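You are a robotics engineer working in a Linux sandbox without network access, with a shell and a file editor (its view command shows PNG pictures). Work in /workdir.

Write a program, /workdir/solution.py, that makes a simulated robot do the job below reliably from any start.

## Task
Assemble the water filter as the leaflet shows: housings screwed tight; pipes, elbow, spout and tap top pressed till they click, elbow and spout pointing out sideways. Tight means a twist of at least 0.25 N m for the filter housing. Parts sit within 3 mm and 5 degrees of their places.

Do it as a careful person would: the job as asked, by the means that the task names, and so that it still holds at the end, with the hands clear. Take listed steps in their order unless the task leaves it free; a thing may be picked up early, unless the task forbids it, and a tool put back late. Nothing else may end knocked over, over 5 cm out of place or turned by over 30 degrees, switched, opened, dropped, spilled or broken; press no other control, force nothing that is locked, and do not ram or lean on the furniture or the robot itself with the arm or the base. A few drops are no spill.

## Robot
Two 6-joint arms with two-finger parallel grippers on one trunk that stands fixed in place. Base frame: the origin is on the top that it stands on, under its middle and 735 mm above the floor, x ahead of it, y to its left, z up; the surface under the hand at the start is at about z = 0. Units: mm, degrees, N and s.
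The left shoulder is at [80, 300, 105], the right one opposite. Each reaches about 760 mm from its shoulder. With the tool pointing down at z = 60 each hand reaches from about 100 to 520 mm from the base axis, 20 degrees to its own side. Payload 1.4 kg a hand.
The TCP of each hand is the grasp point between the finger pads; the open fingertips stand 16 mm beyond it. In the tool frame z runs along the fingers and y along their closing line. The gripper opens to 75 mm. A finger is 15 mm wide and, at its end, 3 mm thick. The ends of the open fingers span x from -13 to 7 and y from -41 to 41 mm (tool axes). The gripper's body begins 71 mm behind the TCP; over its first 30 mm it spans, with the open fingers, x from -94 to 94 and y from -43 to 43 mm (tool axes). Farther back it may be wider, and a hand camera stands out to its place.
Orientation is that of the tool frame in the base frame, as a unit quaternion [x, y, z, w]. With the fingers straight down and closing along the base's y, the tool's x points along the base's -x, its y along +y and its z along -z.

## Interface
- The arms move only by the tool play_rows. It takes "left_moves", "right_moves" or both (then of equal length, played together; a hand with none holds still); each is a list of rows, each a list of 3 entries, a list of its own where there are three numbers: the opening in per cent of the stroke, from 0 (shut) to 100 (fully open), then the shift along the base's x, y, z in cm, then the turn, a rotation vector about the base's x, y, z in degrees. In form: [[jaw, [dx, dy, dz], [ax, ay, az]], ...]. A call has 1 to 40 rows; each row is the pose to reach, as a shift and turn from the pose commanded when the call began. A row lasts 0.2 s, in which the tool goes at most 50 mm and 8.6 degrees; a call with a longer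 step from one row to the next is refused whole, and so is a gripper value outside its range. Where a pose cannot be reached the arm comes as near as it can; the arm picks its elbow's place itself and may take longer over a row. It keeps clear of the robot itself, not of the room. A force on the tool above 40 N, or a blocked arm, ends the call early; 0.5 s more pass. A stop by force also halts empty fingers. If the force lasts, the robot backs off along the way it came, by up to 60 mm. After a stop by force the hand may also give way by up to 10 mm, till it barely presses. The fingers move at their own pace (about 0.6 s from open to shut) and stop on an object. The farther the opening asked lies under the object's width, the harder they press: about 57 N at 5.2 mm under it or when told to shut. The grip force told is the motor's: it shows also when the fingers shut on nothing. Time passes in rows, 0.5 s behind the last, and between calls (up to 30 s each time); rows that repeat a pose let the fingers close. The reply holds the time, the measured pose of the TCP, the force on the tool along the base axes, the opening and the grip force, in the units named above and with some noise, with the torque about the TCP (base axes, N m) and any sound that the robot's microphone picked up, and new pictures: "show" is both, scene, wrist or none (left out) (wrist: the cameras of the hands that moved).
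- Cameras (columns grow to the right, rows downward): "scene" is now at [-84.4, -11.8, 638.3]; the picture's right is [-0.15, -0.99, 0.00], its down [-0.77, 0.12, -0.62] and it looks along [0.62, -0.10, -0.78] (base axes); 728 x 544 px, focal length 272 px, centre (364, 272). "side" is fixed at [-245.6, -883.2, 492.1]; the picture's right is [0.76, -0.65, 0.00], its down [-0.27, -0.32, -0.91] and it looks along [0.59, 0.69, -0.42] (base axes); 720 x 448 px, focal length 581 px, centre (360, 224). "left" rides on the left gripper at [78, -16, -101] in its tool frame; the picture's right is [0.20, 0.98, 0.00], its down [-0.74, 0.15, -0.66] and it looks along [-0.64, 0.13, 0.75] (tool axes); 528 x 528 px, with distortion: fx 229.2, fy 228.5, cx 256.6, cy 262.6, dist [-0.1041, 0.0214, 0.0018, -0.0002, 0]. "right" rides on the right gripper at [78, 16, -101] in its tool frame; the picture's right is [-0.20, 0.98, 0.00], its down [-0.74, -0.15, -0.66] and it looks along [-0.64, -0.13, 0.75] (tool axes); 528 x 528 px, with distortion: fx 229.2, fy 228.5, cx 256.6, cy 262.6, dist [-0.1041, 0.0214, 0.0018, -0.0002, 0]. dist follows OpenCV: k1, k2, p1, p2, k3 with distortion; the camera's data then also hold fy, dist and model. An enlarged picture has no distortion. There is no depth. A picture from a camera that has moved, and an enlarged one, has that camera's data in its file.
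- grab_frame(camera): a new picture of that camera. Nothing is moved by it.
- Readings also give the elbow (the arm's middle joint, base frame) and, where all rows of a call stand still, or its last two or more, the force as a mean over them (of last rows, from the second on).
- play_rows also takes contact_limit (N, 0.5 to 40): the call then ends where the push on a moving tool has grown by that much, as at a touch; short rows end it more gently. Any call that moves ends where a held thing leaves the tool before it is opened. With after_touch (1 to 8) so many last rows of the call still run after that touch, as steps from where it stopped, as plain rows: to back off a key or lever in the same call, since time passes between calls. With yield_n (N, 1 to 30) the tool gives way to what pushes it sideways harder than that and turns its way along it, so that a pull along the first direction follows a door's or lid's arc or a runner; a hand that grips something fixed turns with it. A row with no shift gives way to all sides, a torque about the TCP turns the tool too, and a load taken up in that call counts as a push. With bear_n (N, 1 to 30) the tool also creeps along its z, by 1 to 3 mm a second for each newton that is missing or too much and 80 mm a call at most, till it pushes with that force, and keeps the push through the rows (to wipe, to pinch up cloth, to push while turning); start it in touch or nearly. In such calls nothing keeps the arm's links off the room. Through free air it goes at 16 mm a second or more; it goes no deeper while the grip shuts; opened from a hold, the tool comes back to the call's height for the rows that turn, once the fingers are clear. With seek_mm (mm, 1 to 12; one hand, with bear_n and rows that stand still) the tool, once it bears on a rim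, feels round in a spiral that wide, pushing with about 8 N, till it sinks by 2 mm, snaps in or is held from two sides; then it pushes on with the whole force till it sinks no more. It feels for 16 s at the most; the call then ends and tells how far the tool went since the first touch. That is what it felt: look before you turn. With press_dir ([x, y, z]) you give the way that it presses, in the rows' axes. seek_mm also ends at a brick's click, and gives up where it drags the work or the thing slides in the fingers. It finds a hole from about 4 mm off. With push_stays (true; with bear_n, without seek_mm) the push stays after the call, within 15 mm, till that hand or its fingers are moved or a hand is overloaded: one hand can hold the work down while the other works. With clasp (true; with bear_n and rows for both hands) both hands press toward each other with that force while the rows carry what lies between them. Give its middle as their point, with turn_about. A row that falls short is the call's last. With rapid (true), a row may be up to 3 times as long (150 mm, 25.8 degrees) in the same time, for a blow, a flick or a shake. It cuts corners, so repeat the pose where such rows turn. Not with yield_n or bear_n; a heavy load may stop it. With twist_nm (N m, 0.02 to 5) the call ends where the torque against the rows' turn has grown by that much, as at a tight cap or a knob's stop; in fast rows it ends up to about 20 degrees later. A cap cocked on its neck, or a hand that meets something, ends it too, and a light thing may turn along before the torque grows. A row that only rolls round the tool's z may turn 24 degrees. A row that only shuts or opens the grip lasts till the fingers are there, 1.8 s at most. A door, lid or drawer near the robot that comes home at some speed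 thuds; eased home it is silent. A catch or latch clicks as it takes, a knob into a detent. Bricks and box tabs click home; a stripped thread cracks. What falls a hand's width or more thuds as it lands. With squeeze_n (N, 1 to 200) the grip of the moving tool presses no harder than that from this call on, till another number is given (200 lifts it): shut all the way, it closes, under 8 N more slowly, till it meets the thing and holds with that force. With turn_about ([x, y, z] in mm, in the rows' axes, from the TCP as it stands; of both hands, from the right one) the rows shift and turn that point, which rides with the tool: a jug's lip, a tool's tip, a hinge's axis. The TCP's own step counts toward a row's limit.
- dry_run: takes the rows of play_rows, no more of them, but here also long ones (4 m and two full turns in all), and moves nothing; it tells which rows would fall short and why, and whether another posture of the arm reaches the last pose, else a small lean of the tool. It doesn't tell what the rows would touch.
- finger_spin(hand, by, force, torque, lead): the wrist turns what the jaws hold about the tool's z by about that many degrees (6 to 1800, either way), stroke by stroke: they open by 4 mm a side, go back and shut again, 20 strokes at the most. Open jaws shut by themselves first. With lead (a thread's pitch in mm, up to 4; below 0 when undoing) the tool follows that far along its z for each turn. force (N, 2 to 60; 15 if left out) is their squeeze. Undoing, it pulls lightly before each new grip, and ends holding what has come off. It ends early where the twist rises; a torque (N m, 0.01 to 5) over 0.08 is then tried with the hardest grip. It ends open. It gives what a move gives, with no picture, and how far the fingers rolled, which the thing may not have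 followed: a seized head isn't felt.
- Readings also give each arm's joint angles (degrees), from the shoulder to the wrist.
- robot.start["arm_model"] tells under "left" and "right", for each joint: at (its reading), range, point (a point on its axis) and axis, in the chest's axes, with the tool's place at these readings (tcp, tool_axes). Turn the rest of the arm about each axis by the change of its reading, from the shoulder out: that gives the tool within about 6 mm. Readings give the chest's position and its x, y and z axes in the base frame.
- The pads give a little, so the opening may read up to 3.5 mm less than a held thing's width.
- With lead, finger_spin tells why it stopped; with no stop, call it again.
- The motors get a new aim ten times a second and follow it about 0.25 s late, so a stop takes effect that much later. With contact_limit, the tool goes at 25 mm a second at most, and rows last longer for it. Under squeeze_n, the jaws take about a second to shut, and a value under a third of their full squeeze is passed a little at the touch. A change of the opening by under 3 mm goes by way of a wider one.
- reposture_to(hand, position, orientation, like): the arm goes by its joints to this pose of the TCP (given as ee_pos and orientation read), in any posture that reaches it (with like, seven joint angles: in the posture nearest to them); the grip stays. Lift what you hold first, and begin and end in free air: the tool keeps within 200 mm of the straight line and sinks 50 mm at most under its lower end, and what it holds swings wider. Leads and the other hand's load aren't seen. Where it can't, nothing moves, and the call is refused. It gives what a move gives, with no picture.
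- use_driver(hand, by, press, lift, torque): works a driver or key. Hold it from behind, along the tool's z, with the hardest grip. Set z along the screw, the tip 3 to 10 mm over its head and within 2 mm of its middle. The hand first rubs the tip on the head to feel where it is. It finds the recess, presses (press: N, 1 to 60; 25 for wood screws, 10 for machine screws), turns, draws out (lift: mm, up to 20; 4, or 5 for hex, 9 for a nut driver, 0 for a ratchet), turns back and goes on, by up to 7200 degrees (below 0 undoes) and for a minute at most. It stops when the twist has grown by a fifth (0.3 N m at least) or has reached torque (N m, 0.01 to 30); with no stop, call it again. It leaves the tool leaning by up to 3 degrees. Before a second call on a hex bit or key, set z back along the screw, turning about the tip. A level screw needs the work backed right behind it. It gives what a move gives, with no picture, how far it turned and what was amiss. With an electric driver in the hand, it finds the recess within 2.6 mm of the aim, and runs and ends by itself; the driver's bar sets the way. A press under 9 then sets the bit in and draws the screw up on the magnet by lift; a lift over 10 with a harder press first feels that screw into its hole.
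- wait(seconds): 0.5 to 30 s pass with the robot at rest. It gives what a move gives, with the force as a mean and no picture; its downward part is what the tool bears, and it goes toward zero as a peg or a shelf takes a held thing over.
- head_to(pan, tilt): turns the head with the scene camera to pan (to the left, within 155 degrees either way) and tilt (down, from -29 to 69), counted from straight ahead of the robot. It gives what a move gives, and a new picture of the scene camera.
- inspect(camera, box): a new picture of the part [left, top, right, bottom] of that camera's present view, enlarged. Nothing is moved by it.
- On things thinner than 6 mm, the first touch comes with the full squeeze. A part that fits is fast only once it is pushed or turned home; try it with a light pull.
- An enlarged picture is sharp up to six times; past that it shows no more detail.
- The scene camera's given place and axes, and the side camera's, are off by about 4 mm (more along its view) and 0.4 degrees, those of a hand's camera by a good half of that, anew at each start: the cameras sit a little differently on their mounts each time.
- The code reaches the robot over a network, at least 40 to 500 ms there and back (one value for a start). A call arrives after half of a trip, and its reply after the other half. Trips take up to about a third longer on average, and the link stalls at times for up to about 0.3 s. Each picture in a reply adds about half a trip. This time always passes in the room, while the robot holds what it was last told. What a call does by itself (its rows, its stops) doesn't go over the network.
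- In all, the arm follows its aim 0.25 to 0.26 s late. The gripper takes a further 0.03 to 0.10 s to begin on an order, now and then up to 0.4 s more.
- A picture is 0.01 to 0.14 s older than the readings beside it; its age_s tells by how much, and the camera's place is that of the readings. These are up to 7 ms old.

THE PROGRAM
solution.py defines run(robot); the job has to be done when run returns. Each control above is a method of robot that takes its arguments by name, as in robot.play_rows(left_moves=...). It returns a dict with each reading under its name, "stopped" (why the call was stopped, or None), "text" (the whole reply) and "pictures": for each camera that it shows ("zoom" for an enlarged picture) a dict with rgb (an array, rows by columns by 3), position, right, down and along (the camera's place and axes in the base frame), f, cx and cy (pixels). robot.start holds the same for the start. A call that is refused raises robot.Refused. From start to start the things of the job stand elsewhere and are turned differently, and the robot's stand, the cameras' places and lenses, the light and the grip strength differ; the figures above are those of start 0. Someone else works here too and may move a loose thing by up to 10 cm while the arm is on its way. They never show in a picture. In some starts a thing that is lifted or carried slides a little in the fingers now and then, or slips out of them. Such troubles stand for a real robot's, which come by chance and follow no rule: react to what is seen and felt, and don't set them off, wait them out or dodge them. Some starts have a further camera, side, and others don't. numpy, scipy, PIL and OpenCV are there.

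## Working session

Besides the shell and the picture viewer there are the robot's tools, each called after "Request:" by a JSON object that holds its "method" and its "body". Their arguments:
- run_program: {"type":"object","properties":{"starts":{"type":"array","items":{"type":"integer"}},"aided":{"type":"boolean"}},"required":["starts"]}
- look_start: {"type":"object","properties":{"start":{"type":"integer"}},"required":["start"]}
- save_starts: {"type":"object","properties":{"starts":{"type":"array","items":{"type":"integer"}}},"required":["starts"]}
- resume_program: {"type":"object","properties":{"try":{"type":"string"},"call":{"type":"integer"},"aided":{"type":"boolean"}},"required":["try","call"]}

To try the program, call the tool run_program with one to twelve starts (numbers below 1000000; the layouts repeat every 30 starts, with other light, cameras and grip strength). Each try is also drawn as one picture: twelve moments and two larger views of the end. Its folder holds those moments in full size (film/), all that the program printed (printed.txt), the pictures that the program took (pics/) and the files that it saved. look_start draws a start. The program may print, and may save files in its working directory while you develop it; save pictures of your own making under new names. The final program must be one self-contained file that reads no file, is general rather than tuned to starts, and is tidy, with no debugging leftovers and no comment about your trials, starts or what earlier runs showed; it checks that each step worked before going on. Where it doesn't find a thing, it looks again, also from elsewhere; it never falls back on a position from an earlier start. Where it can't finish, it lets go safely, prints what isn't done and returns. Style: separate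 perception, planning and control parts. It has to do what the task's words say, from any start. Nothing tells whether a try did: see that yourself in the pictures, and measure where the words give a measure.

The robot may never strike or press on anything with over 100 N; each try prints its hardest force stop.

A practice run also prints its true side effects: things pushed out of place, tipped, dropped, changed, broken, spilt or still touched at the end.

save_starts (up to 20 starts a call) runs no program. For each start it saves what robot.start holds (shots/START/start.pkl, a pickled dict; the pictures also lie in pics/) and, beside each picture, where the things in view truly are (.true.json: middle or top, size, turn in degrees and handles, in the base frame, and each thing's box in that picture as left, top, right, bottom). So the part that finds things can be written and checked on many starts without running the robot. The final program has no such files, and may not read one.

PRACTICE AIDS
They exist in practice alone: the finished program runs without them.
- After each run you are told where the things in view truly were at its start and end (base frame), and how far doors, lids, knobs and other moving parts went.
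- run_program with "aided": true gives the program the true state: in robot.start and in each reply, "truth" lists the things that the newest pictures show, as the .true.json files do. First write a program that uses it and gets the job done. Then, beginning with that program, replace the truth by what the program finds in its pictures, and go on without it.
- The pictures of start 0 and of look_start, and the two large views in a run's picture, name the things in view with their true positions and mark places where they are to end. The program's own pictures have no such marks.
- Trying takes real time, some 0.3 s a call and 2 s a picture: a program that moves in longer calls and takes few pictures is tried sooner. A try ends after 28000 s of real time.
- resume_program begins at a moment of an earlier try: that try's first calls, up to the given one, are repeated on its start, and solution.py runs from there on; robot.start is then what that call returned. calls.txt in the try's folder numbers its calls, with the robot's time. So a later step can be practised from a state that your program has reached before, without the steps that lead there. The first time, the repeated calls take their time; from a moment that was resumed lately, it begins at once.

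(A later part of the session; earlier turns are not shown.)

```bash
cd /workdir && cat src/s85_hands.py
```

```text
from s80_eyes import *  #DEV

# ======================================================================================
# CONTROL, THE SKILLS: moving about, taking, seating, pressing and screwing.
# ======================================================================================

# Where a part is tried, one try after the other: millimetres away from the hand's camera, and across.
TRIES = [(0.0, 0.0)] * 3 + [(1.6, 0.0), (-1.6, 0.0), (0.0, 1.4), (0.0, -1.4)]


class Misfit(Trouble):
    """A part does not go into its place the way it is held."""


class Hands:
    """Both arms at work. One part at most is held: held is the part, grip its pose in the camera's frame,
    place where it is being seated, in the frame of the base or else of the board's holders."""

    def __init__(self, robot):
        self.calibration, self.random = Calibration(), np.random.default_rng(0)
        self.arms = {hand: Arm(robot, hand, self.calibration) for hand in HANDS}
        self.eyes = Eyes(robot, self.arms, self.calibration)
        self.sightings = dict.fromkeys(HANDS, 0)
        self.held = self.holder = self.grip = self.width = self.back = self.place = self.on_base = self.slack = None

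    @property
    def world(self):
        return self.eyes.world

    # ---- moving about ----

    def pathfinder(self, arm, opening=None):
        load = apply(self.grip_in_tool(), self.held.kind.hull) if arm is self.holder else np.zeros((0, 3))
        opening = arm.width if opening is None else max(opening, arm.width)
        carried = [] if self.holder in (None, arm) else [self.held.kind.body.moved(self.held_pose())]
        return Pathfinder(Surroundings(self.world, self.arms, arm.hand, more=carried), opening, load, self.random)

    def go_to_any(self, arm, postures, opening=None):
        """Moves an arm through free air to the first of some postures that has a free way. Returns whether any has."""
        pathfinder = self.pathfinder(arm, opening)
        path = next(filter(None, (pathfinder.path(arm.q, q) for q in postures[:4])), None)
        if path is not None:
            arm.travel(path, opening)
        return path is not None

    def go(self, arm, q, opening=None):
        self.make_way(arm)
        if not self.go_to_any(arm, [q], opening):
            raise Trouble(f"there is no free way for the {arm.hand} arm")

    def make_way(self, arm):
        self.park(self.arms[other(arm.hand)])

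    def park(self, arm):
        if np.abs(arm.q - PARKED).max() > 4 * DEG:
            if not self.go_to_any(arm, [PARKED]):
                arm.slide(lifted(arm.tool, 30.0 * EZ))
                if not self.go_to_any(arm, [PARKED]):
                    raise Trouble(f"there is no free way back for the {arm.hand} arm")
            arm.synchronise(PARKED)

    def rise(self):
        """From the starting posture to the parked one, before anything is known of the table."""
        for arm in self.arms.values():
            raised = arm.q.copy()
            raised[1] = -15 * DEG
            arm.travel([raised, PARKED])
            arm.synchronise(PARKED)

    def view_base(self, arm):
        """Looks at the base from the posture that teaches the most about it and about the arm."""
        world, hand = self.world, arm.hand
        self.make_way(arm)
        aim = apply(world.base, np.array([self.random.uniform(-60, 60), 0.0, 20.0]))
        distances = (270, 360) if self.sightings[hand] < 2 else (220, 330)
        postures = self.pathfinder(arm).viewpoints(aim, distances, world.screens(base=False), 40.0)[0][:30]
        costs = [np.linalg.slogdet(self.calibration.expect(hand, (q, np.zeros(6)), aim)[1])[1] + 1.5 * np.abs(q - arm.q).max()
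                 for q in postures]
        self.sightings[hand] += 1
        if self.go_to_any(arm, postures[np.argsort(costs)]) and not self.eyes.sight_base(arm, self.eyes.wrist_view(arm)):
            self.sightings[hand] -= 0.75
            raise Trouble("the base is not where it was")

    def calibrate(self, arm):
        """Gets an arm ready for work: the other one out of its way, and its own errors known."""
        self.make_way(arm)
        while not self.is_calibrated(arm):
            self.view_base(arm)

    def is_calibrated(self, arm):
        return self.sightings[arm.hand] >= 6

    def nearest_arm(self, point):
        return min(self.arms.values(), key=lambda arm: norm(ARM_FOOT[arm.hand] - point) - 150.0 * self.is_calibrated(arm))

    def view_from_elsewhere(self, arm, part, earlier):
        """Brings the hand's camera to where it sees a part from another side than from some earlier places.
        Returns whether there is such a place."""
        self.calibrate(arm)
        for distances in ((130 + 0.6 * part.kind.shape.reach, 220), (190, 330)):
            postures, eyes = self.pathfinder(arm).viewpoints(part.middle, distances, self.world.screens([part]), 30.0)
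            novelty = np.min([angle_between(eyes - part.middle, eye - part.middle) for eye in earlier], 0)
            costs = 0.3 * np.abs(postures - arm.q).max(1) - np.minimum(novelty, 50 * DEG)
            if self.go_to_any(arm, postures[np.argsort(costs)]):
                return True
        return False

    def examine(self, arm, part, at_hand=False):
        """Looks at a loose part from close by, and from further sides till it shows clearly. at_hand: the first look
        is from where the hand is. Returns whether the part is there; if not, it is struck off."""
        eyes, looks = [arm.eye], []
        for count in range(3):
            if (count or not at_hand) and not self.view_from_elsewhere(arm, part, eyes):
                break
            eyes.append(arm.eye)
            looks += filter(None, [self.eyes.sight_part(arm, part)])
            if looks and (looks[-1][0] > 0.95 or sum(not clarity for clarity, _ in looks) == 2):
                break
        clarity, T = max(looks, key=lambda look: look[0], default=(1.0 - part.doubt, part.T))
        log("   examined", part.kind.name, [c for c, _ in looks], "moved", apply(T, part.kind.shape.middle) - part.middle, part.kind.apart(T, part.T)[1] / DEG)  #DEV
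        if clarity < 0.95 and 2 * sum(not clarity for clarity, _ in looks) > len(looks):
            self.world.refute(part)
            return False
        part.T, part.doubt = T, CLEAR if clarity > 0.95 else UNCLEAR
        return True

    def witnesses(self, kind, T, penalty, by_head, arms):
        """Enlarged views of a part at a socket, aligned with that socket: from the head, then from some free arms.
        penalty: for a camera's place, by how much it is the wrong one; from 1 on it is of no use."""
        world, eyes = self.world, self.eyes
        middle, radius = apply(T, 0.8 * kind.shape.middle), max(80.0, kind.shape.reach + 30.0)
        holder = eyes.close_screens(self.holder) if self.holder else []
        screens = holder + world.screens([part for part in world.standing() if part.kind is kind])
        cost = lambda eye: penalty(eye) + hidden_cost(kind, T, eye, screens)
        aligned = lambda view: eyes.align(view, world.over_base(T[:3, 3]), T[:3, 3], [kind.shape.opaque.moved(T).grown(2.0)])
        log("   head cost", cost(eyes.head.eye))  #DEV
        if by_head and cost(eyes.head.eye) < 0.7:
            view = eyes.scene_zoom(middle + 0.7 * radius * np.array(list(itertools.product((-1, 1), repeat=3))))
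            view.screens = holder or view.screens
            if aligned(view):
                yield view
        for arm in filter(self.is_calibrated, arms):
            postures, places = self.pathfinder(arm).viewpoints(middle, (radius + 130.0, 420.0), [], 25.0)
            costs = np.array([cost(eye) for eye in places[:50]])
            order = np.argsort(costs + 0.12 * np.abs(postures[:50] - arm.q).max(1))
            log("   hand costs", np.sort(costs)[:4])  #DEV
            if self.go_to_any(arm, postures[order[costs[order] < 1.0]]):
                view = eyes.wrist_view(arm, middle, radius)
                view.screens = eyes.finger_screens(arm) + holder
                self.park(arm)
                if aligned(view):
                    yield view

    def verify(self, kinds):
        """Examines the faint sightings of some kinds."""
        for part in self.world.loose():
            if part.doubt == UNCHECKED and part.kind in kinds:
                self.examine(self.nearest_arm(part.middle), part)

    def search(self, survey, kinds, found):
        """Looks with the hands' cameras where the head sees badly, till parts of some kinds are found."""
        self.verify(kinds)
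        while not found() and survey.worth_while():
            aim = survey.next_aim()
            arm = self.nearest_arm(aim)
            self.calibrate(arm)
            postures, eyes = self.pathfinder(arm).viewpoints(aim, (200, 300), [], 50.0)
            if self.go_to_any(arm, postures[survey.best_eyes(aim, eyes[:25])]):
                view = self.eyes.wrist_view(arm, aim, 170.0)
                survey.seen(view)
                known = list(self.world.parts)
                Finder([view], self.world, survey.on_base).add_missing()
                for part in self.world.loose():
                    part.doubt = part.doubt if part in known else UNCHECKED
                log("  search", aim, "missing", [k.name for k in missing_parts(self.world, CLEAR)], show("search", view, [Outline(view, p.kind.shape, p.T, self.world.screens([p]), 6) for p in self.world.loose()]), now())  #DEV
                self.verify(kinds)

    # ---- taking and leaving ----

    def grip_in_tool(self):
        return self.calibration.mount(self.holder.hand) @ self.grip

    def held_pose(self):
        return self.holder.camera_frame @ self.grip

    def tool_for(self, T):
        """The tool's pose that brings the held part to T."""
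        return T @ inverse(self.grip_in_tool())

    def holding(self):
        return self.holder.hand, inverse(self.grip_in_tool()), self.width, self.back

    def approach(self, part, leg, place):
        """Looks at the part from close by and plans anew, till the hand stands before the grasp of the plan."""
        for _ in range(4):
            arm = self.arms[leg.hand]
            self.calibrate(arm)
            stand_off = leg.source @ leg.T @ shift(z=-leg.back)
            log("  leg", leg.hand, leg.cost, "final" if leg.final else "stop", "tilt", round(angle_between(stand_off[:3, 2], -EZ) / DEG), ">", round(angle_between((leg.target @ leg.T)[:3, 2], -EZ) / DEG), "w", leg.width, "at", part.middle, now())  #DEV
            with self.shunning(leg.source @ leg.T):
                self.go(arm, arm.joints_for(stand_off), float(opening_for(leg.width)))
            before = arm.q
            if not self.examine(arm, part, at_hand=True):
                raise Trouble(f"the {part.kind.name} is not where it was")
            routers = (Router(self.world, self.arms, part, place, favour=(arm.hand, before), slack=leg.slack + more) for more in (0.0, 1.5))
            leg = next(filter(None, (router.best() for router in routers)), None)
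            if leg is None:
                raise Trouble(f"the {part.kind.name} cannot be brought to its place")
            blind = np.abs(arm.q - before).max() > 1.0 * DEG
            if leg.hand == arm.hand and (blind or row_load(arm.tool, leg.source @ leg.T @ shift(z=-leg.back)) < 2.2):
                break
        return leg

    @contextlib.contextmanager
    def shunning(self, tool):
        """If what is done within goes wrong, later plans keep away from this pose of the tool."""
        try:
            yield
        except Trouble:
            self.world.shunned.append(tool)
            raise

    def reach(self, arm, grasp, back, opening):
        """Puts the open fingers round a thing."""
        grasp, brushing = Surroundings(self.world, self.arms, arm.hand).above_floor(grasp, opening)
        stand_off = grasp @ shift(z=-back)
        if row_load(arm.tool, stand_off) > 0.3 or abs(opening - arm.opening) > 2.0:
            self.go(arm, arm.joints_for(stand_off), opening)
        miss = arm.home_in(grasp, -back * grasp[:3, 2], not brushing)
        if 1.8 < norm(miss[:3]) < 7.0 and not brushing:
            miss = arm.glide(grasp, -10.0 * grasp[:3, 2])
        if norm(miss[:2]) > 4.5 or abs(miss[2]) > (7.0 if brushing else 4.5):
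            arm.slide(stand_off)
            raise Trouble("the fingers met something on their way")

    def close(self, arm, width, back):
        """Shuts the fingers on a thing of a known width."""
        opening = arm.opening
        arm.grip(0.0)
        log("   gripped", arm.width, "of", width)  #DEV
        if not -4.5 < arm.width - width < 3.0:
            arm.grip(opening)
            arm.slide(arm.tool @ shift(z=-back))
            raise Trouble("the fingers did not close on the part")

    def pick(self, part, leg):
        arm = self.arms[leg.hand]
        part.misses += 1
        with self.shunning(leg.source @ leg.T):
            self.reach(arm, leg.source @ leg.T, leg.back, float(opening_for(leg.width)))
            self.close(arm, leg.width, leg.back)
            grip = inverse(arm.tool) @ leg.source
            grip[1, 3] = inverse(leg.T)[1, 3]
            self.held, self.holder, self.width, self.back, part.held = part, arm, leg.width, leg.back, True
            self.grip, arm.heard = inverse(self.calibration.mount(arm.hand)) @ grip, []
            arm.slide(lifted(arm.tool, leg.lift), 90.0)
            self.look_at_held(FRESH_GRIP)
        part.misses, part.doubt = 0, CLEAR

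    def check_held(self):
        """Gives the held part up for lost if the fingers have shut on nothing."""
        if self.held is not None and self.holder.width < 0.4 * self.width:
            log("  LOST", self.held.kind.name, self.holder.width)  #DEV
            self.world.parts.remove(self.held)
            self.held = self.holder = self.place = None
        return self.held is not None

    def look_at_held(self, looseness, radius=None):
        arm, kind = self.holder, self.held.kind
        if not self.check_held():
            raise Trouble(f"the {kind.name} has slipped out of the fingers")
        centre = apply(self.held_pose(), kind.shape.middle * (0.5 if radius else 1.0))
        view = self.eyes.wrist_view(arm, centre, radius or kind.shape.reach + 20.0)
        grip = self.eyes.sight_held(arm, view, kind, self.grip, looseness)
        if grip is None:
            raise Trouble(f"the {kind.name} is not to be seen in the fingers")
        self.grip = grip
        return view

    def seems_held(self, looseness):
        """Looks at the held part. Returns whether it was seen."""
        with contextlib.suppress(Trouble):
            return self.look_at_held(looseness) is not None
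        return False

    def let_go(self):
        arm, part = self.holder, self.held
        snapped = part.place is not None and part.kind.finish == "click"
        if snapped:
            self.push(3.0, 0.0)
        else:
            arm.relax()
        part.T = self.held_pose()
        part.T = self.world.settled(part) if part.place is None else self.world.base @ part.place
        self.held, self.holder, self.place, part.held = None, None, None, False
        arm.grip(float(opening_for(self.width)))
        arm.slide(arm.tool @ shift(z=-self.back), 90.0)
        if snapped and not arm.clicked():
            part.place = None
            raise Trouble(f"the {part.kind.name} has come loose again")

    def put_down(self, leg):
        arm = self.holder
        self.go(arm, arm.joints_for(self.tool_for(lifted(leg.target, leg.rise))))
        if not self.seems_held(FRESH_GRIP) and self.held is None:
            raise Trouble("the part has slipped out of the fingers")
        around = Surroundings(self.world, self.arms, arm.hand)
        arm.home_in(around.above_floor(self.tool_for(leg.target), opening_for(self.width))[0], 0.7 * leg.rise, False)
        self.let_go()

    # ---- seating ----

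    @property
    def fixture(self):
        return self.world.fixture(self.on_base)

    def offset(self):
        """Where the held part's mouth is, from its place and in the fixture's axes."""
        return apply(inverse(self.fixture), self.held_pose()[:3, 3]) - self.place[:3, 3]

    def over_place(self, height, aside=np.zeros(3)):
        return self.tool_for(self.fixture @ lifted(self.place, aside + height * EZ))

    def hover(self, height, run_up, aside=np.zeros(3)):
        """Brings the held part exactly over its place."""
        for _ in range(3):
            if norm(self.holder.glide(self.over_place(height, aside), run_up * EZ)[:3]) < 3.0:
                return
        raise Trouble(f"the {self.held.kind.name} does not come to stand over its place")

    def cross_check(self, view, by_head, by_hand):
        """One camera tells distances poorly: fits the held part again, with a second view besides the hand's own."""
        kind, T, free = self.held.kind, self.held_pose(), self.arms[other(self.holder.hand)]
        same_side = lambda eye: ramp(angle_between(eye - T[:3, 3], view.eye - T[:3, 3]), 50 * DEG, 18 * DEG)
        for second in self.witnesses(kind, T, same_side, by_head, [free] * by_hand):
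            grip = self.eyes.sight_held_twice(self.holder, [view, second], kind, self.grip)
            if grip is not None:
                self.grip = grip
                return

    def look_at_place(self, looseness):
        """Sees the held part and its place in one picture, which it returns."""
        world, kind = self.world, self.held.kind
        view = self.look_at_held(looseness, 85.0)
        screens = [kind.shape.opaque.moved(self.held_pose())]
        if not self.eyes.sight_fixture(self.holder, view, self.on_base, screens):
            raise Trouble(f"the place for the {kind.name} is not to be seen")
        for below in world.standing() if kind is GUIDE else ():
            if below.kind in CARTRIDGES and below.place is not None and norm((below.place - self.place)[:2, 3]) < 5.0:
                share, T = self.eyes.sight_near(view, below, (1.2, 1.2, 0.6), 0.5, screens=screens)
                top = apply(inverse(world.base) @ T, 90.5 * EZ)
                log("   support", share, top - below.place[:3, 3], show("support", view, [Outline(view, below.kind.shape, T, screens)]))  #DEV
                if share > 0.3:
                    self.place = pose(self.place[:3, :3], top)
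        log("  at", self.offset())  #DEV
        around = Surroundings(world, self.arms, self.holder.hand, slack=max(3.0, self.slack + 1.0))
        tools = np.array([self.over_place(height) for height in (0.0 if kind.finish == "click" else kind.drop, kind.entry + 13.0)])
        if around.solve(tools)[1].min() < 2.0 * DEG or around.hand_gaps(tools, self.width).min() < -0.5:
            raise Trouble(f"the {kind.name} has moved in the fingers")
        return view

    def seat(self, leg):
        """Lowers the held part into a place; at the end of its route, a part that clicks is pressed home."""
        arm, kind = self.holder, self.held.kind
        upright = kind.twins[-1] if leg.target[2, 2] < 0 else np.eye(4)
        self.on_base, self.slack = self.world.over_base(leg.target[:3, 3]), leg.slack
        self.place, self.grip = inverse(self.fixture) @ leg.target @ upright, self.grip @ upright
        # A spare socket may stand higher than the part's own.
        entry = kind.entry + (3.0 if self.on_base and not leg.final else 0.0)
        self.go(arm, arm.joints_for(self.over_place(kind.hover + entry - kind.entry)))
        self.look_at_place(FRESH_GRIP)
        if kind is HOUSING:
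            self.hover(kind.hover - 3.0, 5.0)
            arm.slide(self.over_place(entry + 14.0))
        away = unit((self.place[:3, 3] - apply(inverse(self.fixture), arm.eye)) * (1.0, 1.0, 0.0))
        for count, (beyond, across) in enumerate(TRIES):
            aside = beyond * away + across * np.cross(EZ, away)
            self.hover(entry + 5.0, 8.0, aside)
            view = self.look_at_place(KNOWN_GRIP)
            self.cross_check(view, by_head=count == 1 or (kind.finish == "click" and count != 2),
                             by_hand=count in (1, 2) or (leg.final and kind in POINTERS))
            arm.glide(self.over_place(kind.entry - 3.5, aside), (entry - kind.entry + 9.0) * EZ, free=False)
            self.calibration.loosen_base((0.7, 0.7, 0.2), (0.1, 0.1, 0.2))
            log("  entered", self.offset(), "of", kind.entry)  #DEV
            for _ in range(2):
                astray = (aside - self.offset()) * (1.0, 1.0, 0.0)
                if self.offset()[2] > kind.entry - 2.5 and norm(astray) < 4.0:
                    self.push(3.5, 1.0, astray)
            entered = self.offset()[2] < kind.entry - 2.5 and norm(self.offset()[:2]) < 6.0
            if entered and (self.press() if leg.final and kind.finish == "click" else self.sink()):
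                return
            self.withdraw(entry + 11.0)
        raise Misfit(f"the {kind.name} does not go in")

    def withdraw(self, height):
        """Takes the held part straight up to a height over its place."""
        self.holder.relax()
        self.holder.slide(lifted(self.holder.tool, (height - self.offset()[2]) * self.fixture[:3, 2]))

    def lower(self, height):
        if self.offset()[2] > height + 1.5:
            self.holder.slide(lifted(self.holder.tool, (height - self.offset()[2]) * self.fixture[:3, 2]), 25.0)
            log("  down", self.offset())  #DEV

    def push(self, force, depth, aside=np.zeros(3)):
        """Pushes the held part down with a force, following it by a depth, and sideways by a small shift.
        Returns how far it sank."""
        down, aside = -self.fixture[:3, 2], self.fixture[:3, :3] @ aside
        load, step = force * down + aside * min(1.0, 1.5 / (norm(aside) + 1e-9)), depth * down + aside
        step = self.holder.bear(np.r_[load, 0, 0, 0], self.held_pose()[:3, 3], np.r_[step, 0, 0, 0])
        log("  push", force, self.offset(), "read", np.array(self.holder.reply[self.holder.hand + "_wrist_force"]), self.holder.width)  #DEV
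        return step[:3] @ down

    def sink(self):
        """Takes a part that has entered its place as far down as it goes easily. Returns whether that is far enough."""
        kind = self.held.kind
        self.lower({HOUSING: kind.drop - 2.0, GUIDE: 1.0}.get(kind, kind.drop - 0.5 if kind.finish else 0.0))
        for _ in range(8):
            if self.offset()[2] < kind.drop + (-1.0 if kind is HOUSING else 1.0) or self.push(5.0, 1.5) < 0.5:
                break
        return self.offset()[2] < kind.drop + 1.0

    def press(self):
        """Presses a part that has entered its place. Returns whether it clicked."""
        self.lower(1.0)
        for force in (5.0, 9.0, 14.0, 20.0, 26.0):
            if not self.holder.clicked():
                self.push(force, np.clip(self.offset()[2], 0.5, 2.0))
        return self.holder.clicked()

    # ---- screwing ----

    def screw(self, part):
        """Turns a housing clockwise, stroke by stroke, till it is tight."""
        stroke = Stroke(self.world, self.arms, part)
        if stroke.cost >= NEVER:
            raise Trouble("no hand can turn the housing")
        arm = self.arms[stroke.hand]
        log("  stroke", stroke.hand, stroke.cost, stroke.angle / DEG, "tilt", angle_between(stroke.T[:3, 2], -EZ) / DEG, "z", stroke.T[2, 3])  #DEV
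        self.calibrate(arm)
        self.go(arm, arm.joints_for(part.T @ stroke.T @ shift(z=-stroke.back)), FULL_OPENING)
        if not self.eyes.sight_base(arm, self.eyes.wrist_view(arm, part.middle, 110.0)):
            raise Trouble("the base is not where it was")
        frame, full = part.T, THREAD_TURNS * 2 * math.pi
        with self.shunning(frame @ stroke.T):
            self.reach(arm, frame @ stroke.T, stroke.back, FULL_OPENING)
            firm = False
            while not firm and part.wound < 1.4 * full:
                self.close(arm, stroke.width, stroke.back)
                start = arm.tool
                firm, angle = self.wind(arm, frame, stroke.angle, full - part.wound)
                part.wound += angle
                frame = recentred(frame, start, arm.tool)
                log("  wound", part.wound / DEG, firm, "axis", frame[:3, 3] - part.T[:3, 3], now())  #DEV
                arm.grip(FULL_OPENING)
                arm.follow(frame @ turn(2, np.linspace(-angle, 0.0, 3 + int(abs(angle) / (7 * DEG)))[1:]) @ stroke.T)
            self.calibration.loosen_base((3.0, 3.0, 0.3), (0.2, 0.2, 1.5))
            part.finished = firm and part.wound > 0.85 * full
            arm.slide(frame @ stroke.T @ shift(z=-stroke.back), 90.0)
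            if not firm:
                part.place, part.wound = None, 0.0
            if not part.finished:
                raise Trouble("the housing jams before it is down" if firm else "the housing does not take the thread")
        self.view_base(arm)

    def wind(self, arm, frame, stroke, to_go):
        """Turns the gripped housing piece by piece, each from where the hand has truly got to, so as not to drag
        the base. to_go: the turn after which it should grow tight. Returns whether it is firm, and the turn made."""
        start, point, axis = arm.tool, apply(frame, 100.0 * EZ), frame[:3, 2]
        turned = lambda: -difference(arm.tool, start)[3:] @ axis
        for _ in range(20):
            before = turned()
            piece = min(stroke - before, np.clip(to_go - before - 10 * DEG, 14 * DEG, 42 * DEG))
            if piece < 4 * DEG:
                break
            angles = np.linspace(0.0, piece, 5 + int(piece / (14 * DEG)))[1:]
            moves = frame @ turn(2, -angles) @ shift(z=-THREAD_PITCH * angles / (2 * math.pi)) @ inverse(frame)
            try:
                arm.follow(moves @ arm.tool, twist_nm=0.3)
                resisted = turned() < before + piece - 1.5 * DEG
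                log("   turn", turned() / DEG, "lag", (before + piece - turned()) / DEG, np.array(arm.reply[arm.hand + "_ft_torque"]), arm.width)  #DEV
            except Stopped:
                resisted = True
            if resisted and self.stands_twist(arm, point, axis):
                return True, turned()
        return False, turned()

    def stands_twist(self, arm, point, axis):
        """Twists the gripped housing ever harder, to over twice what tight means. Returns whether it holds."""
        for twist in (0.3, 0.45, 0.6):
            step = arm.bear(np.r_[0, 0, 0, -twist * axis], point, np.r_[0, 0, 0, -0.3 * DEG * axis])
            log("   twist", twist, step[:3], step[3:] / DEG, np.array(arm.reply[arm.hand + "_ft_torque"]), arm.width)  #DEV
        arm.relax()
        return -step[3:] @ axis < 1.6 * DEG
```

```bash
cd /workdir && cat src/s70_arm.py src/s65_paths.py
```

```text
from s65_paths import *  #DEV
from devlog import log, show, now, checkpoint, restore, Tap  #DEV

# ======================================================================================
# CONTROL, ONE ARM: rows for the robot, with the joints' friction and sag allowed for.
# ======================================================================================

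JOINT_STIFFNESS = np.array([80.0, 80.0, 80.0, 10.0, 10.0, 10.0])
FRICTION_BAND = np.array([0.35, 0.62, 0.75, 0.5, 0.5, 0.42]) * DEG


class Trouble(Exception):
    """A step did not go as planned."""


class Stopped(Trouble):
    """The robot ended a move early."""


def row_load(a, b):
    """The share of a row's longest step that lies between two tool poses."""
    step = difference(a, b)
    return max(norm(step[:3]) / 47.0, norm(step[3:]) / (8.1 * DEG))


class Arm:
    """q is what the joints read, aim what their motors were last told; both follow the robot's replies."""

    def __init__(self, robot, hand, calibration):
        self.robot, self.hand, self.calibration = robot, hand, calibration
        self.opening, self.heard = FULL_OPENING, []
        self.note(robot.start)
        self.aim, self.signs, self.in_step = self.q, np.ones(6), True
        self.forget_play()

    def forget_play(self):
        """For each joint, the aim leads the reading by sag + sign * band; both are learnt on the way."""
        self.play_model = np.c_[np.zeros(6), FRICTION_BAND]
        self.play_spread = np.tile(np.diag([0.3 * DEG, 0.15 * DEG]) ** 2, (6, 1, 1))
        self.learnt_at = self.q

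    def note(self, reply):
        self.q = solve_joints(self.hand, pose_from_reading(reply, self.hand))[0]
        self.width, self.time = reply[self.hand + "_width"], reply["time"]
        self.heard += re.findall(r"[a-z]+", str(reply.get("heard", "")))
        self.reply = reply  #DEV

    @property
    def posture(self):
        return self.q, (self.aim - self.q) / DEG

    @property
    def tool(self):
        return self.calibration.tool(self.hand, self.posture)

    @property
    def camera_frame(self):
        return self.tool @ self.calibration.mount(self.hand)

    @property
    def eye(self):
        return apply(self.tool, CAMERA_AT[self.hand])

    def clicked(self):
        """Whether a catch has been heard to take, and not to come undone since."""
        return [sound for sound in self.heard if sound in ("snap", "click", "pop")][-1:] in (["snap"], ["click"])

    def kinematics(self):
        return self.calibration.kinematics(self.hand)

    def lead(self, signs):
        return self.play_model[:, 0] + signs * self.play_model[:, 1]

    def joints_for(self, tool, signs=0.0):
        return self.calibration.joints_for(self.hand, tool, self.lead(signs) / DEG)

    def synchronise(self, q=None):
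        """Makes the commanded pose known again by commanding it outright, or else does so after the next move."""
        self.aim = self.q if q is None else q
        T = forward(self.hand, self.aim)
        try:
            self.note(self.robot.reposture_to(hand=self.hand, position=T[:3, 3].tolist(),
                                              orientation=Rotation.from_matrix(T[:3, :3]).as_quat().tolist()))
            self.in_step = True
        except self.robot.Refused:
            self.in_step = False

    def play(self, aims, opening=None, **options):
        """Plays joint aims as rows, with further rows put in where a step is too long.
        The fingers open at once, but narrow only in the last rows."""
        before, rows = self.opening, [self.aim]
        self.opening = before if opening is None else float(np.clip(opening, 0.0, FULL_OPENING))
        for aim in np.clip(aims, JOINT_LOW - 1.3 * DEG, JOINT_HIGH + 1.3 * DEG):
            count = math.ceil(row_load(forward(self.hand, rows[-1]), forward(self.hand, aim)) * 1.02) or 1
            rows += list(np.linspace(rows[-1], aim, count + 1)[1:])
        rows = rows[1:]
        while rows:
            steps = [difference(T, forward(self.hand, self.aim)) for T in forward(self.hand, np.array(rows[:40]))]
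            steps = list(itertools.takewhile(lambda step: norm(step[3:]) < 160 * DEG, steps))
            jaws = [max(self.opening, before * (len(rows) - k > 3)) * 100.0 / FULL_OPENING for k in range(len(steps))]
            moves = [[jaw, (step[:3] / 10).tolist(), (step[3:] / DEG).tolist()] for jaw, step in zip(jaws, steps)]
            reply = self.robot.play_rows(**{self.hand + "_moves": moves}, **options)
            self.note(reply)
            self.aim, rows = rows[len(steps) - 1], rows[len(steps):]
            if reply["stopped"]:
                self.synchronise()
                raise Stopped(f"the {self.hand} arm was stopped: {reply['stopped']}")
            if "out of reach" in reply["text"]:
                self.synchronise()
                raise Trouble(f"the {self.hand} arm fell short of a pose")

    def travel(self, waypoints, opening=None):
        """Straight moves of the joints through free air, eased at every corner."""
        corners = [self.aim] + [q for q, before in zip(waypoints, [self.q] + list(waypoints)) if np.abs(q - before).max() > 1e-4]
        if len(corners) < 2:
            return
        last = corners[-1] - (corners[-2] if len(corners) > 2 else self.q)
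        self.signs = np.where(np.abs(last) > 0.3 * DEG, np.sign(last), self.signs)
        corners[-1] = corners[-1] + self.lead(self.signs * ramp(np.abs(last), 0.1 * DEG, 0.5 * DEG))
        aims = []
        for a, b in zip(corners, corners[1:]):
            poses = forward(self.hand, np.linspace(a, b, 13))
            loads = np.cumsum([0.0] + [max(row_load(*pair), np.abs(b - a).max() / (144 * DEG), 1e-6) for pair in zip(poses, poses[1:])])
            count = math.ceil(loads[-1] + 1.3)
            speeds = np.minimum(1.0, np.minimum(0.5 + 0.5 * np.arange(count), 0.25 + 0.45 * np.arange(count)[::-1]))
            shares = np.interp(np.cumsum(speeds) / speeds.sum() * loads[-1], loads, np.linspace(0.0, 1.0, 13))
            aims += list(a + shares[:, None] * (b - a))
        self.play(aims, opening)
        if not self.in_step:
            self.synchronise(self.aim)

    def slide(self, goal, speed=60.0, opening=None):
        """Moves the tool on a straight line to a true pose."""
        start = self.tool
        count = max(2, math.ceil(row_load(start, goal) * 235.0 / speed))
        line = np.array([self.joints_for(between(start, goal, share)) for share in np.arange(count + 1) / count])
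        travel = line[-1] - line[0]
        moving = np.abs(travel) > 0.25 * DEG
        self.signs = np.where(moving, np.sign(travel), self.signs)
        line = line[1:] + self.joints_for(goal, self.signs) - line[-1]
        self.play(line + np.where(moving, self.lead(self.signs), self.aim - self.q), opening)

    def glide(self, goal, run_up, free=True):
        """Comes exactly to a true pose from the one that lies off it by the vector run_up. Every joint ends by
        moving one way, against its friction, whose lead is known. free: nothing is in the way, so that the
        error tells about the joints. Returns what is left of the error."""
        travel = self.joints_for(goal) - self.joints_for(lifted(goal, run_up))
        signs = np.where(np.abs(travel) > 0.15 * DEG, np.sign(travel), self.signs)
        end = self.joints_for(goal, signs)
        spare = signs * np.maximum(0.45 * DEG - signs * travel, 0.0)
        start = end - travel - spare
        behind = signs * (start - self.q) > -0.1 * DEG
        aims = [start + self.lead(np.where(behind, signs, -signs))] * (1 if behind.all() else 3)
        left = np.linspace(1.0, 0.0, 6 + int(norm(run_up) / 9))[1:, None]
        line = np.array([self.joints_for(lifted(goal, run_up * share ** 1.6), signs) for share in left[:, 0]])
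        self.play(aims + list(line - spare * left ** 2.5 + self.lead(signs)))
        self.signs = signs
        miss = difference(self.tool, goal)
        log("   glide", miss[:3], "dq", (self.q - end) * signs / DEG)  #DEV
        if free:
            self.learn_play()
        return miss

    def home_in(self, goal, run_up, free):
        """Glides to just short of a pose, which teaches it the joints' sag there, and then to the pose."""
        way = unit(run_up)
        self.glide(lifted(goal, 7.0 * way), run_up - 7.0 * way)
        return self.glide(goal, 10.0 * way, free)

    def learn_play(self):
        """Learns from where the joints have come to rest. If that is far off, the command itself has drifted."""
        self.play_spread[:, 0, 0] += (0.04 * DEG) ** 2 + (0.4 * DEG * min(norm(self.q - self.learnt_at), 1.0)) ** 2
        causes, surprise = np.c_[np.ones(6), self.signs], self.aim - self.q - self.lead(self.signs)
        pull = np.einsum("jab,jb->ja", self.play_spread, causes)
        variance = np.sum(pull * causes, 1) + (0.06 * DEG) ** 2
        self.play_model += pull * (surprise / variance)[:, None]
        self.play_spread -= pull[:, :, None] * pull[:, None] / variance[:, None, None]
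        self.learnt_at = self.q
        if (np.abs(surprise) > 0.6 * DEG + 2.0 * np.sqrt(variance)).any() or np.abs(self.play_model[:, 0]).max() > 1.1 * DEG:
            log("   drift", surprise / DEG, self.play_model[:, 0] / DEG)  #DEV
            self.synchronise()
            self.forget_play()

    def signs_along(self, travel):
        """Which way each joint's friction works during a motion of the joints; 0 for those that hardly move."""
        return np.clip(travel / (0.12 * np.abs(travel).max() + 1e-9), -1.0, 1.0)

    def strain(self, load, point, q):
        """The lead of the aims that makes the motors put a force and a torque on a point."""
        return joint_effects(self.hand, q, point).T @ (load * (1e-3, 1e-3, 1e-3, 1.0, 1.0, 1.0)) / JOINT_STIFFNESS

    def bear(self, load, point, step, rows=3):
        """Leans on the work with a force and a torque, and follows it by a small step if it gives way.
        Returns by how much the point shifted and turned."""
        before, travel = self.tool, np.linalg.solve(joint_effects(self.hand, self.q, point), step)
        aim = self.q + travel + self.lead(self.signs_along(travel)) + self.strain(load, point, self.q)
        self.play(np.linspace(self.aim, aim, rows + 1)[1:])
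        return difference(self.tool @ inverse(before) @ pose(position=point), pose(position=point))

    def relax(self):
        """Takes the push off the work."""
        calm = self.q + self.lead(0.0)
        self.play([(self.aim + calm) / 2, calm])

    def grip(self, opening, **options):
        self.play([self.aim] * 2, opening, **options)

    def follow(self, tools, **options):
        """Moves the tool through true poses, one a row, with the friction of each joint allowed for."""
        line = np.array([self.joints_for(tool) for tool in tools])
        signs = np.array([self.signs_along(step) for step in np.gradient(line, axis=0)])
        self.signs = np.where(np.abs(signs[-1]) > 0.5, np.sign(signs[-1]), self.signs)
        self.play([q + self.lead(s) for q, s in zip(line, signs)], **options)
from s60_grasps import *  #DEV

# ======================================================================================
# PLANNING, PATHS: moves through free air, and postures from which the hand's camera sees well.
# ======================================================================================

CRUISING_HEIGHT = 150.0


class Pathfinder:
    """Paths for one arm. load: points (tool frame) of what it carries."""

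    def __init__(self, around, opening, load, random):
        self.around, self.arm, self.random = around, around.arm, random
        self.points = np.r_[hand_points(around.hand, opening), load]
        self.radii = np.r_[HAND[:, 3] + HAND[:, 5], np.ones(len(load))]

    def room(self, q):
        """For postures: the room round the arm, the hand and its load, and the height of their lowest point."""
        tools = self.arm.tool(q)
        points = apply(tools, self.points)
        gaps = np.minimum(self.around.all.gaps(points, self.radii).min(-1), self.around.arm_gaps(q))
        gaps = np.minimum(gaps, self.around.body.gaps(points[..., :len(HAND), :], HAND[:, 3] + SELF_MARGINS).min(-1))
        solved, margin = self.arm.solve(tools)
        steady = (margin > -1.5 * DEG) & (np.abs(solved - q).max(-1) < 1e-3)
        return np.where(steady, gaps, -NEVER), (points[..., 2] - self.radii).min(-1)

    def edge_cost(self, a, b, least):
        """Seconds for a straight move of the joints, more where it passes close to things or sweeps low."""
        if not np.abs(a - b).max():
            return 0.0
        rough = apply(self.arm.tool(np.linspace(a, b, 5)), self.points[::9])
        length = norm(np.diff(rough, axis=0)).sum(0).max()
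        q = np.linspace(a, b, 3 + int(length / 14))
        gaps, lowest = self.room(q)
        if gaps.min() < least:
            return NEVER
        sweep = norm(np.diff(self.arm.tool(q)[:, :2, 3], axis=0))
        low = ramp(lowest[1:], CRUISING_HEIGHT, CRUISING_HEIGHT - 60.0) @ sweep
        return 0.4 + max(length / 230.0, np.abs(a - b).max() / 0.7) + low / 90.0 + length / 12.0 * np.mean(ramp(gaps, 22.0, 0.0) ** 2)

    def path(self, start, goal):
        """Joint waypoints after the start, or None. Both ends may first be raised by the shoulder."""
        least = min(2.0, self.room(np.array([start, goal]))[0].min() - 1.0)
        direct = self.edge_cost(start, goal, least)
        if direct < 1.0 + max(np.abs(start - goal).max() / 0.6, norm(difference(*self.arm.tool(np.array([start, goal])))[:3]) / 180):
            return [goal]
        raises = np.array([(0, 0), (-6, 0), (-14, 0), (-24, 0), (-16, 10), (-34, 14)]) @ np.eye(6)[1:3] * DEG
        ups, downs = ([(self.edge_cost(end, end + r, least), end + r) for r in raises] for end in (start, goal))
        ups, downs = ([entry for entry in side if entry[0] < NEVER] for side in (ups, downs))
        best = (direct, [goal])
        for (up, a), (down, b) in sorted(itertools.product(ups, downs), key=lambda pair: pair[0][0] + pair[1][0]):
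            if up + down + np.abs(a - b).max() / 0.7 < best[0]:
                best = min(best, (up + self.edge_cost(a, b, least) + down, [a, b, goal]), key=lambda entry: entry[0])
        for _ in range(60 if best[0] >= NEVER and ups and downs else 0):
            (up, a), (down, b) = (side[self.random.integers(len(side))] for side in (ups, downs))
            via = (a + b + PARKED * self.random.uniform(0, 1)) / 2 + self.random.normal(size=6) * 0.3
            via = via.clip(JOINT_LOW + 0.1, JOINT_HIGH - 0.1)
            cost = up + down + self.edge_cost(a, via, least)
            if cost < best[0]:
                best = min(best, (cost + self.edge_cost(via, b, least), [a, via, b, goal]), key=lambda entry: entry[0])
        return best[1] if best[0] < NEVER else None

    def viewpoints(self, point, distances, screens, lowest=35.0):
        """Free postures from which the camera has a point in plain view, and the camera's places."""
        count, random, hand = 2500, self.random, self.around.hand
        height, heading = np.arcsin(random.uniform(math.sin(lowest * DEG), 1.0, count)), random.uniform(0, 2 * math.pi, count)
        away = np.c_[np.cos(height) * np.cos(heading), np.cos(height) * np.sin(heading), np.sin(height)]
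        eyes = point + away * random.uniform(*distances, (count, 1))
        sight = frame_along(unit((-0.3, -0.004 * CAMERA_SIDE[hand], 1.0)))
        facing = turn(2, heading) @ turn(1, -math.pi / 2 - height) @ turn(2, random.uniform(0, 2 * math.pi, count))
        tools = pose(facing[:, :3, :3] @ sight.T, eyes) @ pose(position=-CAMERA_AT[hand])
        q, margin = self.arm.solve(tools)
        some = np.nonzero(margin > 7 * DEG)[0][:150]
        some = some[self.room(q[some])[0] > 20.0]
        some = [k for k in some if not any(screen.hide(point[None] + 30.0 * away[k], eyes[k])[0] for screen in screens)]
        return q[some], eyes[some]


def hidden_cost(kind, T, eye, screens):
    """From 0 to 1, for how much of a part's lower end is hidden from a camera, and of its tip if it has to point a way."""
    seen = ~np.any([screen.hide(apply(T, kind.hull), eye) for screen in screens], 0)
    cost = ramp(np.average(seen, weights=1.0 / (kind.hull[:, 2] + 15.0)), 0.8, 0.25)
    tip = kind.hull[:, 0] > 0.6 * kind.hull[:, 0].max()
    return cost + 0.6 * ramp(seen[tip].mean(), 0.8, 0.2) * (kind in POINTERS)


class Survey:
    """Which spots of the table still need a look from a hand. Those hidden from the head count most;
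    a thorough survey takes in all the others too."""

    def __init__(self, world, head, thorough):
        x, y = np.meshgrid(np.arange(60.0, 680.0, 22.0), world.board[1, 3] + np.arange(-605.0, 606.0, 22.0))
        cells = np.stack([x.ravel(), y.ravel(), np.zeros(x.size)], 1)
        cells[:, 2] = np.where(world.over_base(cells), world.base[2, 3], world.floor(cells)) + 12.0
        self.cells = cells[world.on_table(cells) & (world.obstacles().gaps(cells) > 6.0)]
        self.world, self.on_base, self.least = world, thorough, 1.5 if thorough else 5.0
        hidden = head.hidden(self.cells, world.screens() + world.fittings)
        self.need = np.where(hidden, 1.0, 0.12 * thorough)
        self.near = norm(self.cells[:, None] - self.cells) < 110.0

    def worth_while(self):
        return (self.near @ self.need).max() > self.least

    def next_aim(self):
        around = self.near[(self.near @ self.need).argmax()]
        aim = np.average(self.cells[around], 0, self.need[around])
        self.need[around] *= 0.6
        return aim

    def best_eyes(self, aim, eyes):
        """The numbers of the camera's places, those first from which least is hidden."""
        around, screens = norm(self.cells - aim) < 140.0, self.world.screens() + self.world.fittings
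        hidden = [np.any([screen.hide(self.cells[around], eye) for screen in screens], 0) for eye in eyes]
        return np.argsort([row @ self.need[around] for row in hidden])

    def seen(self, view):
        clear = view.inside(view.project(self.cells), 30) & ~view.hidden(self.cells, self.world.screens() + self.world.fittings)
        self.need[clear] *= 0.1
```

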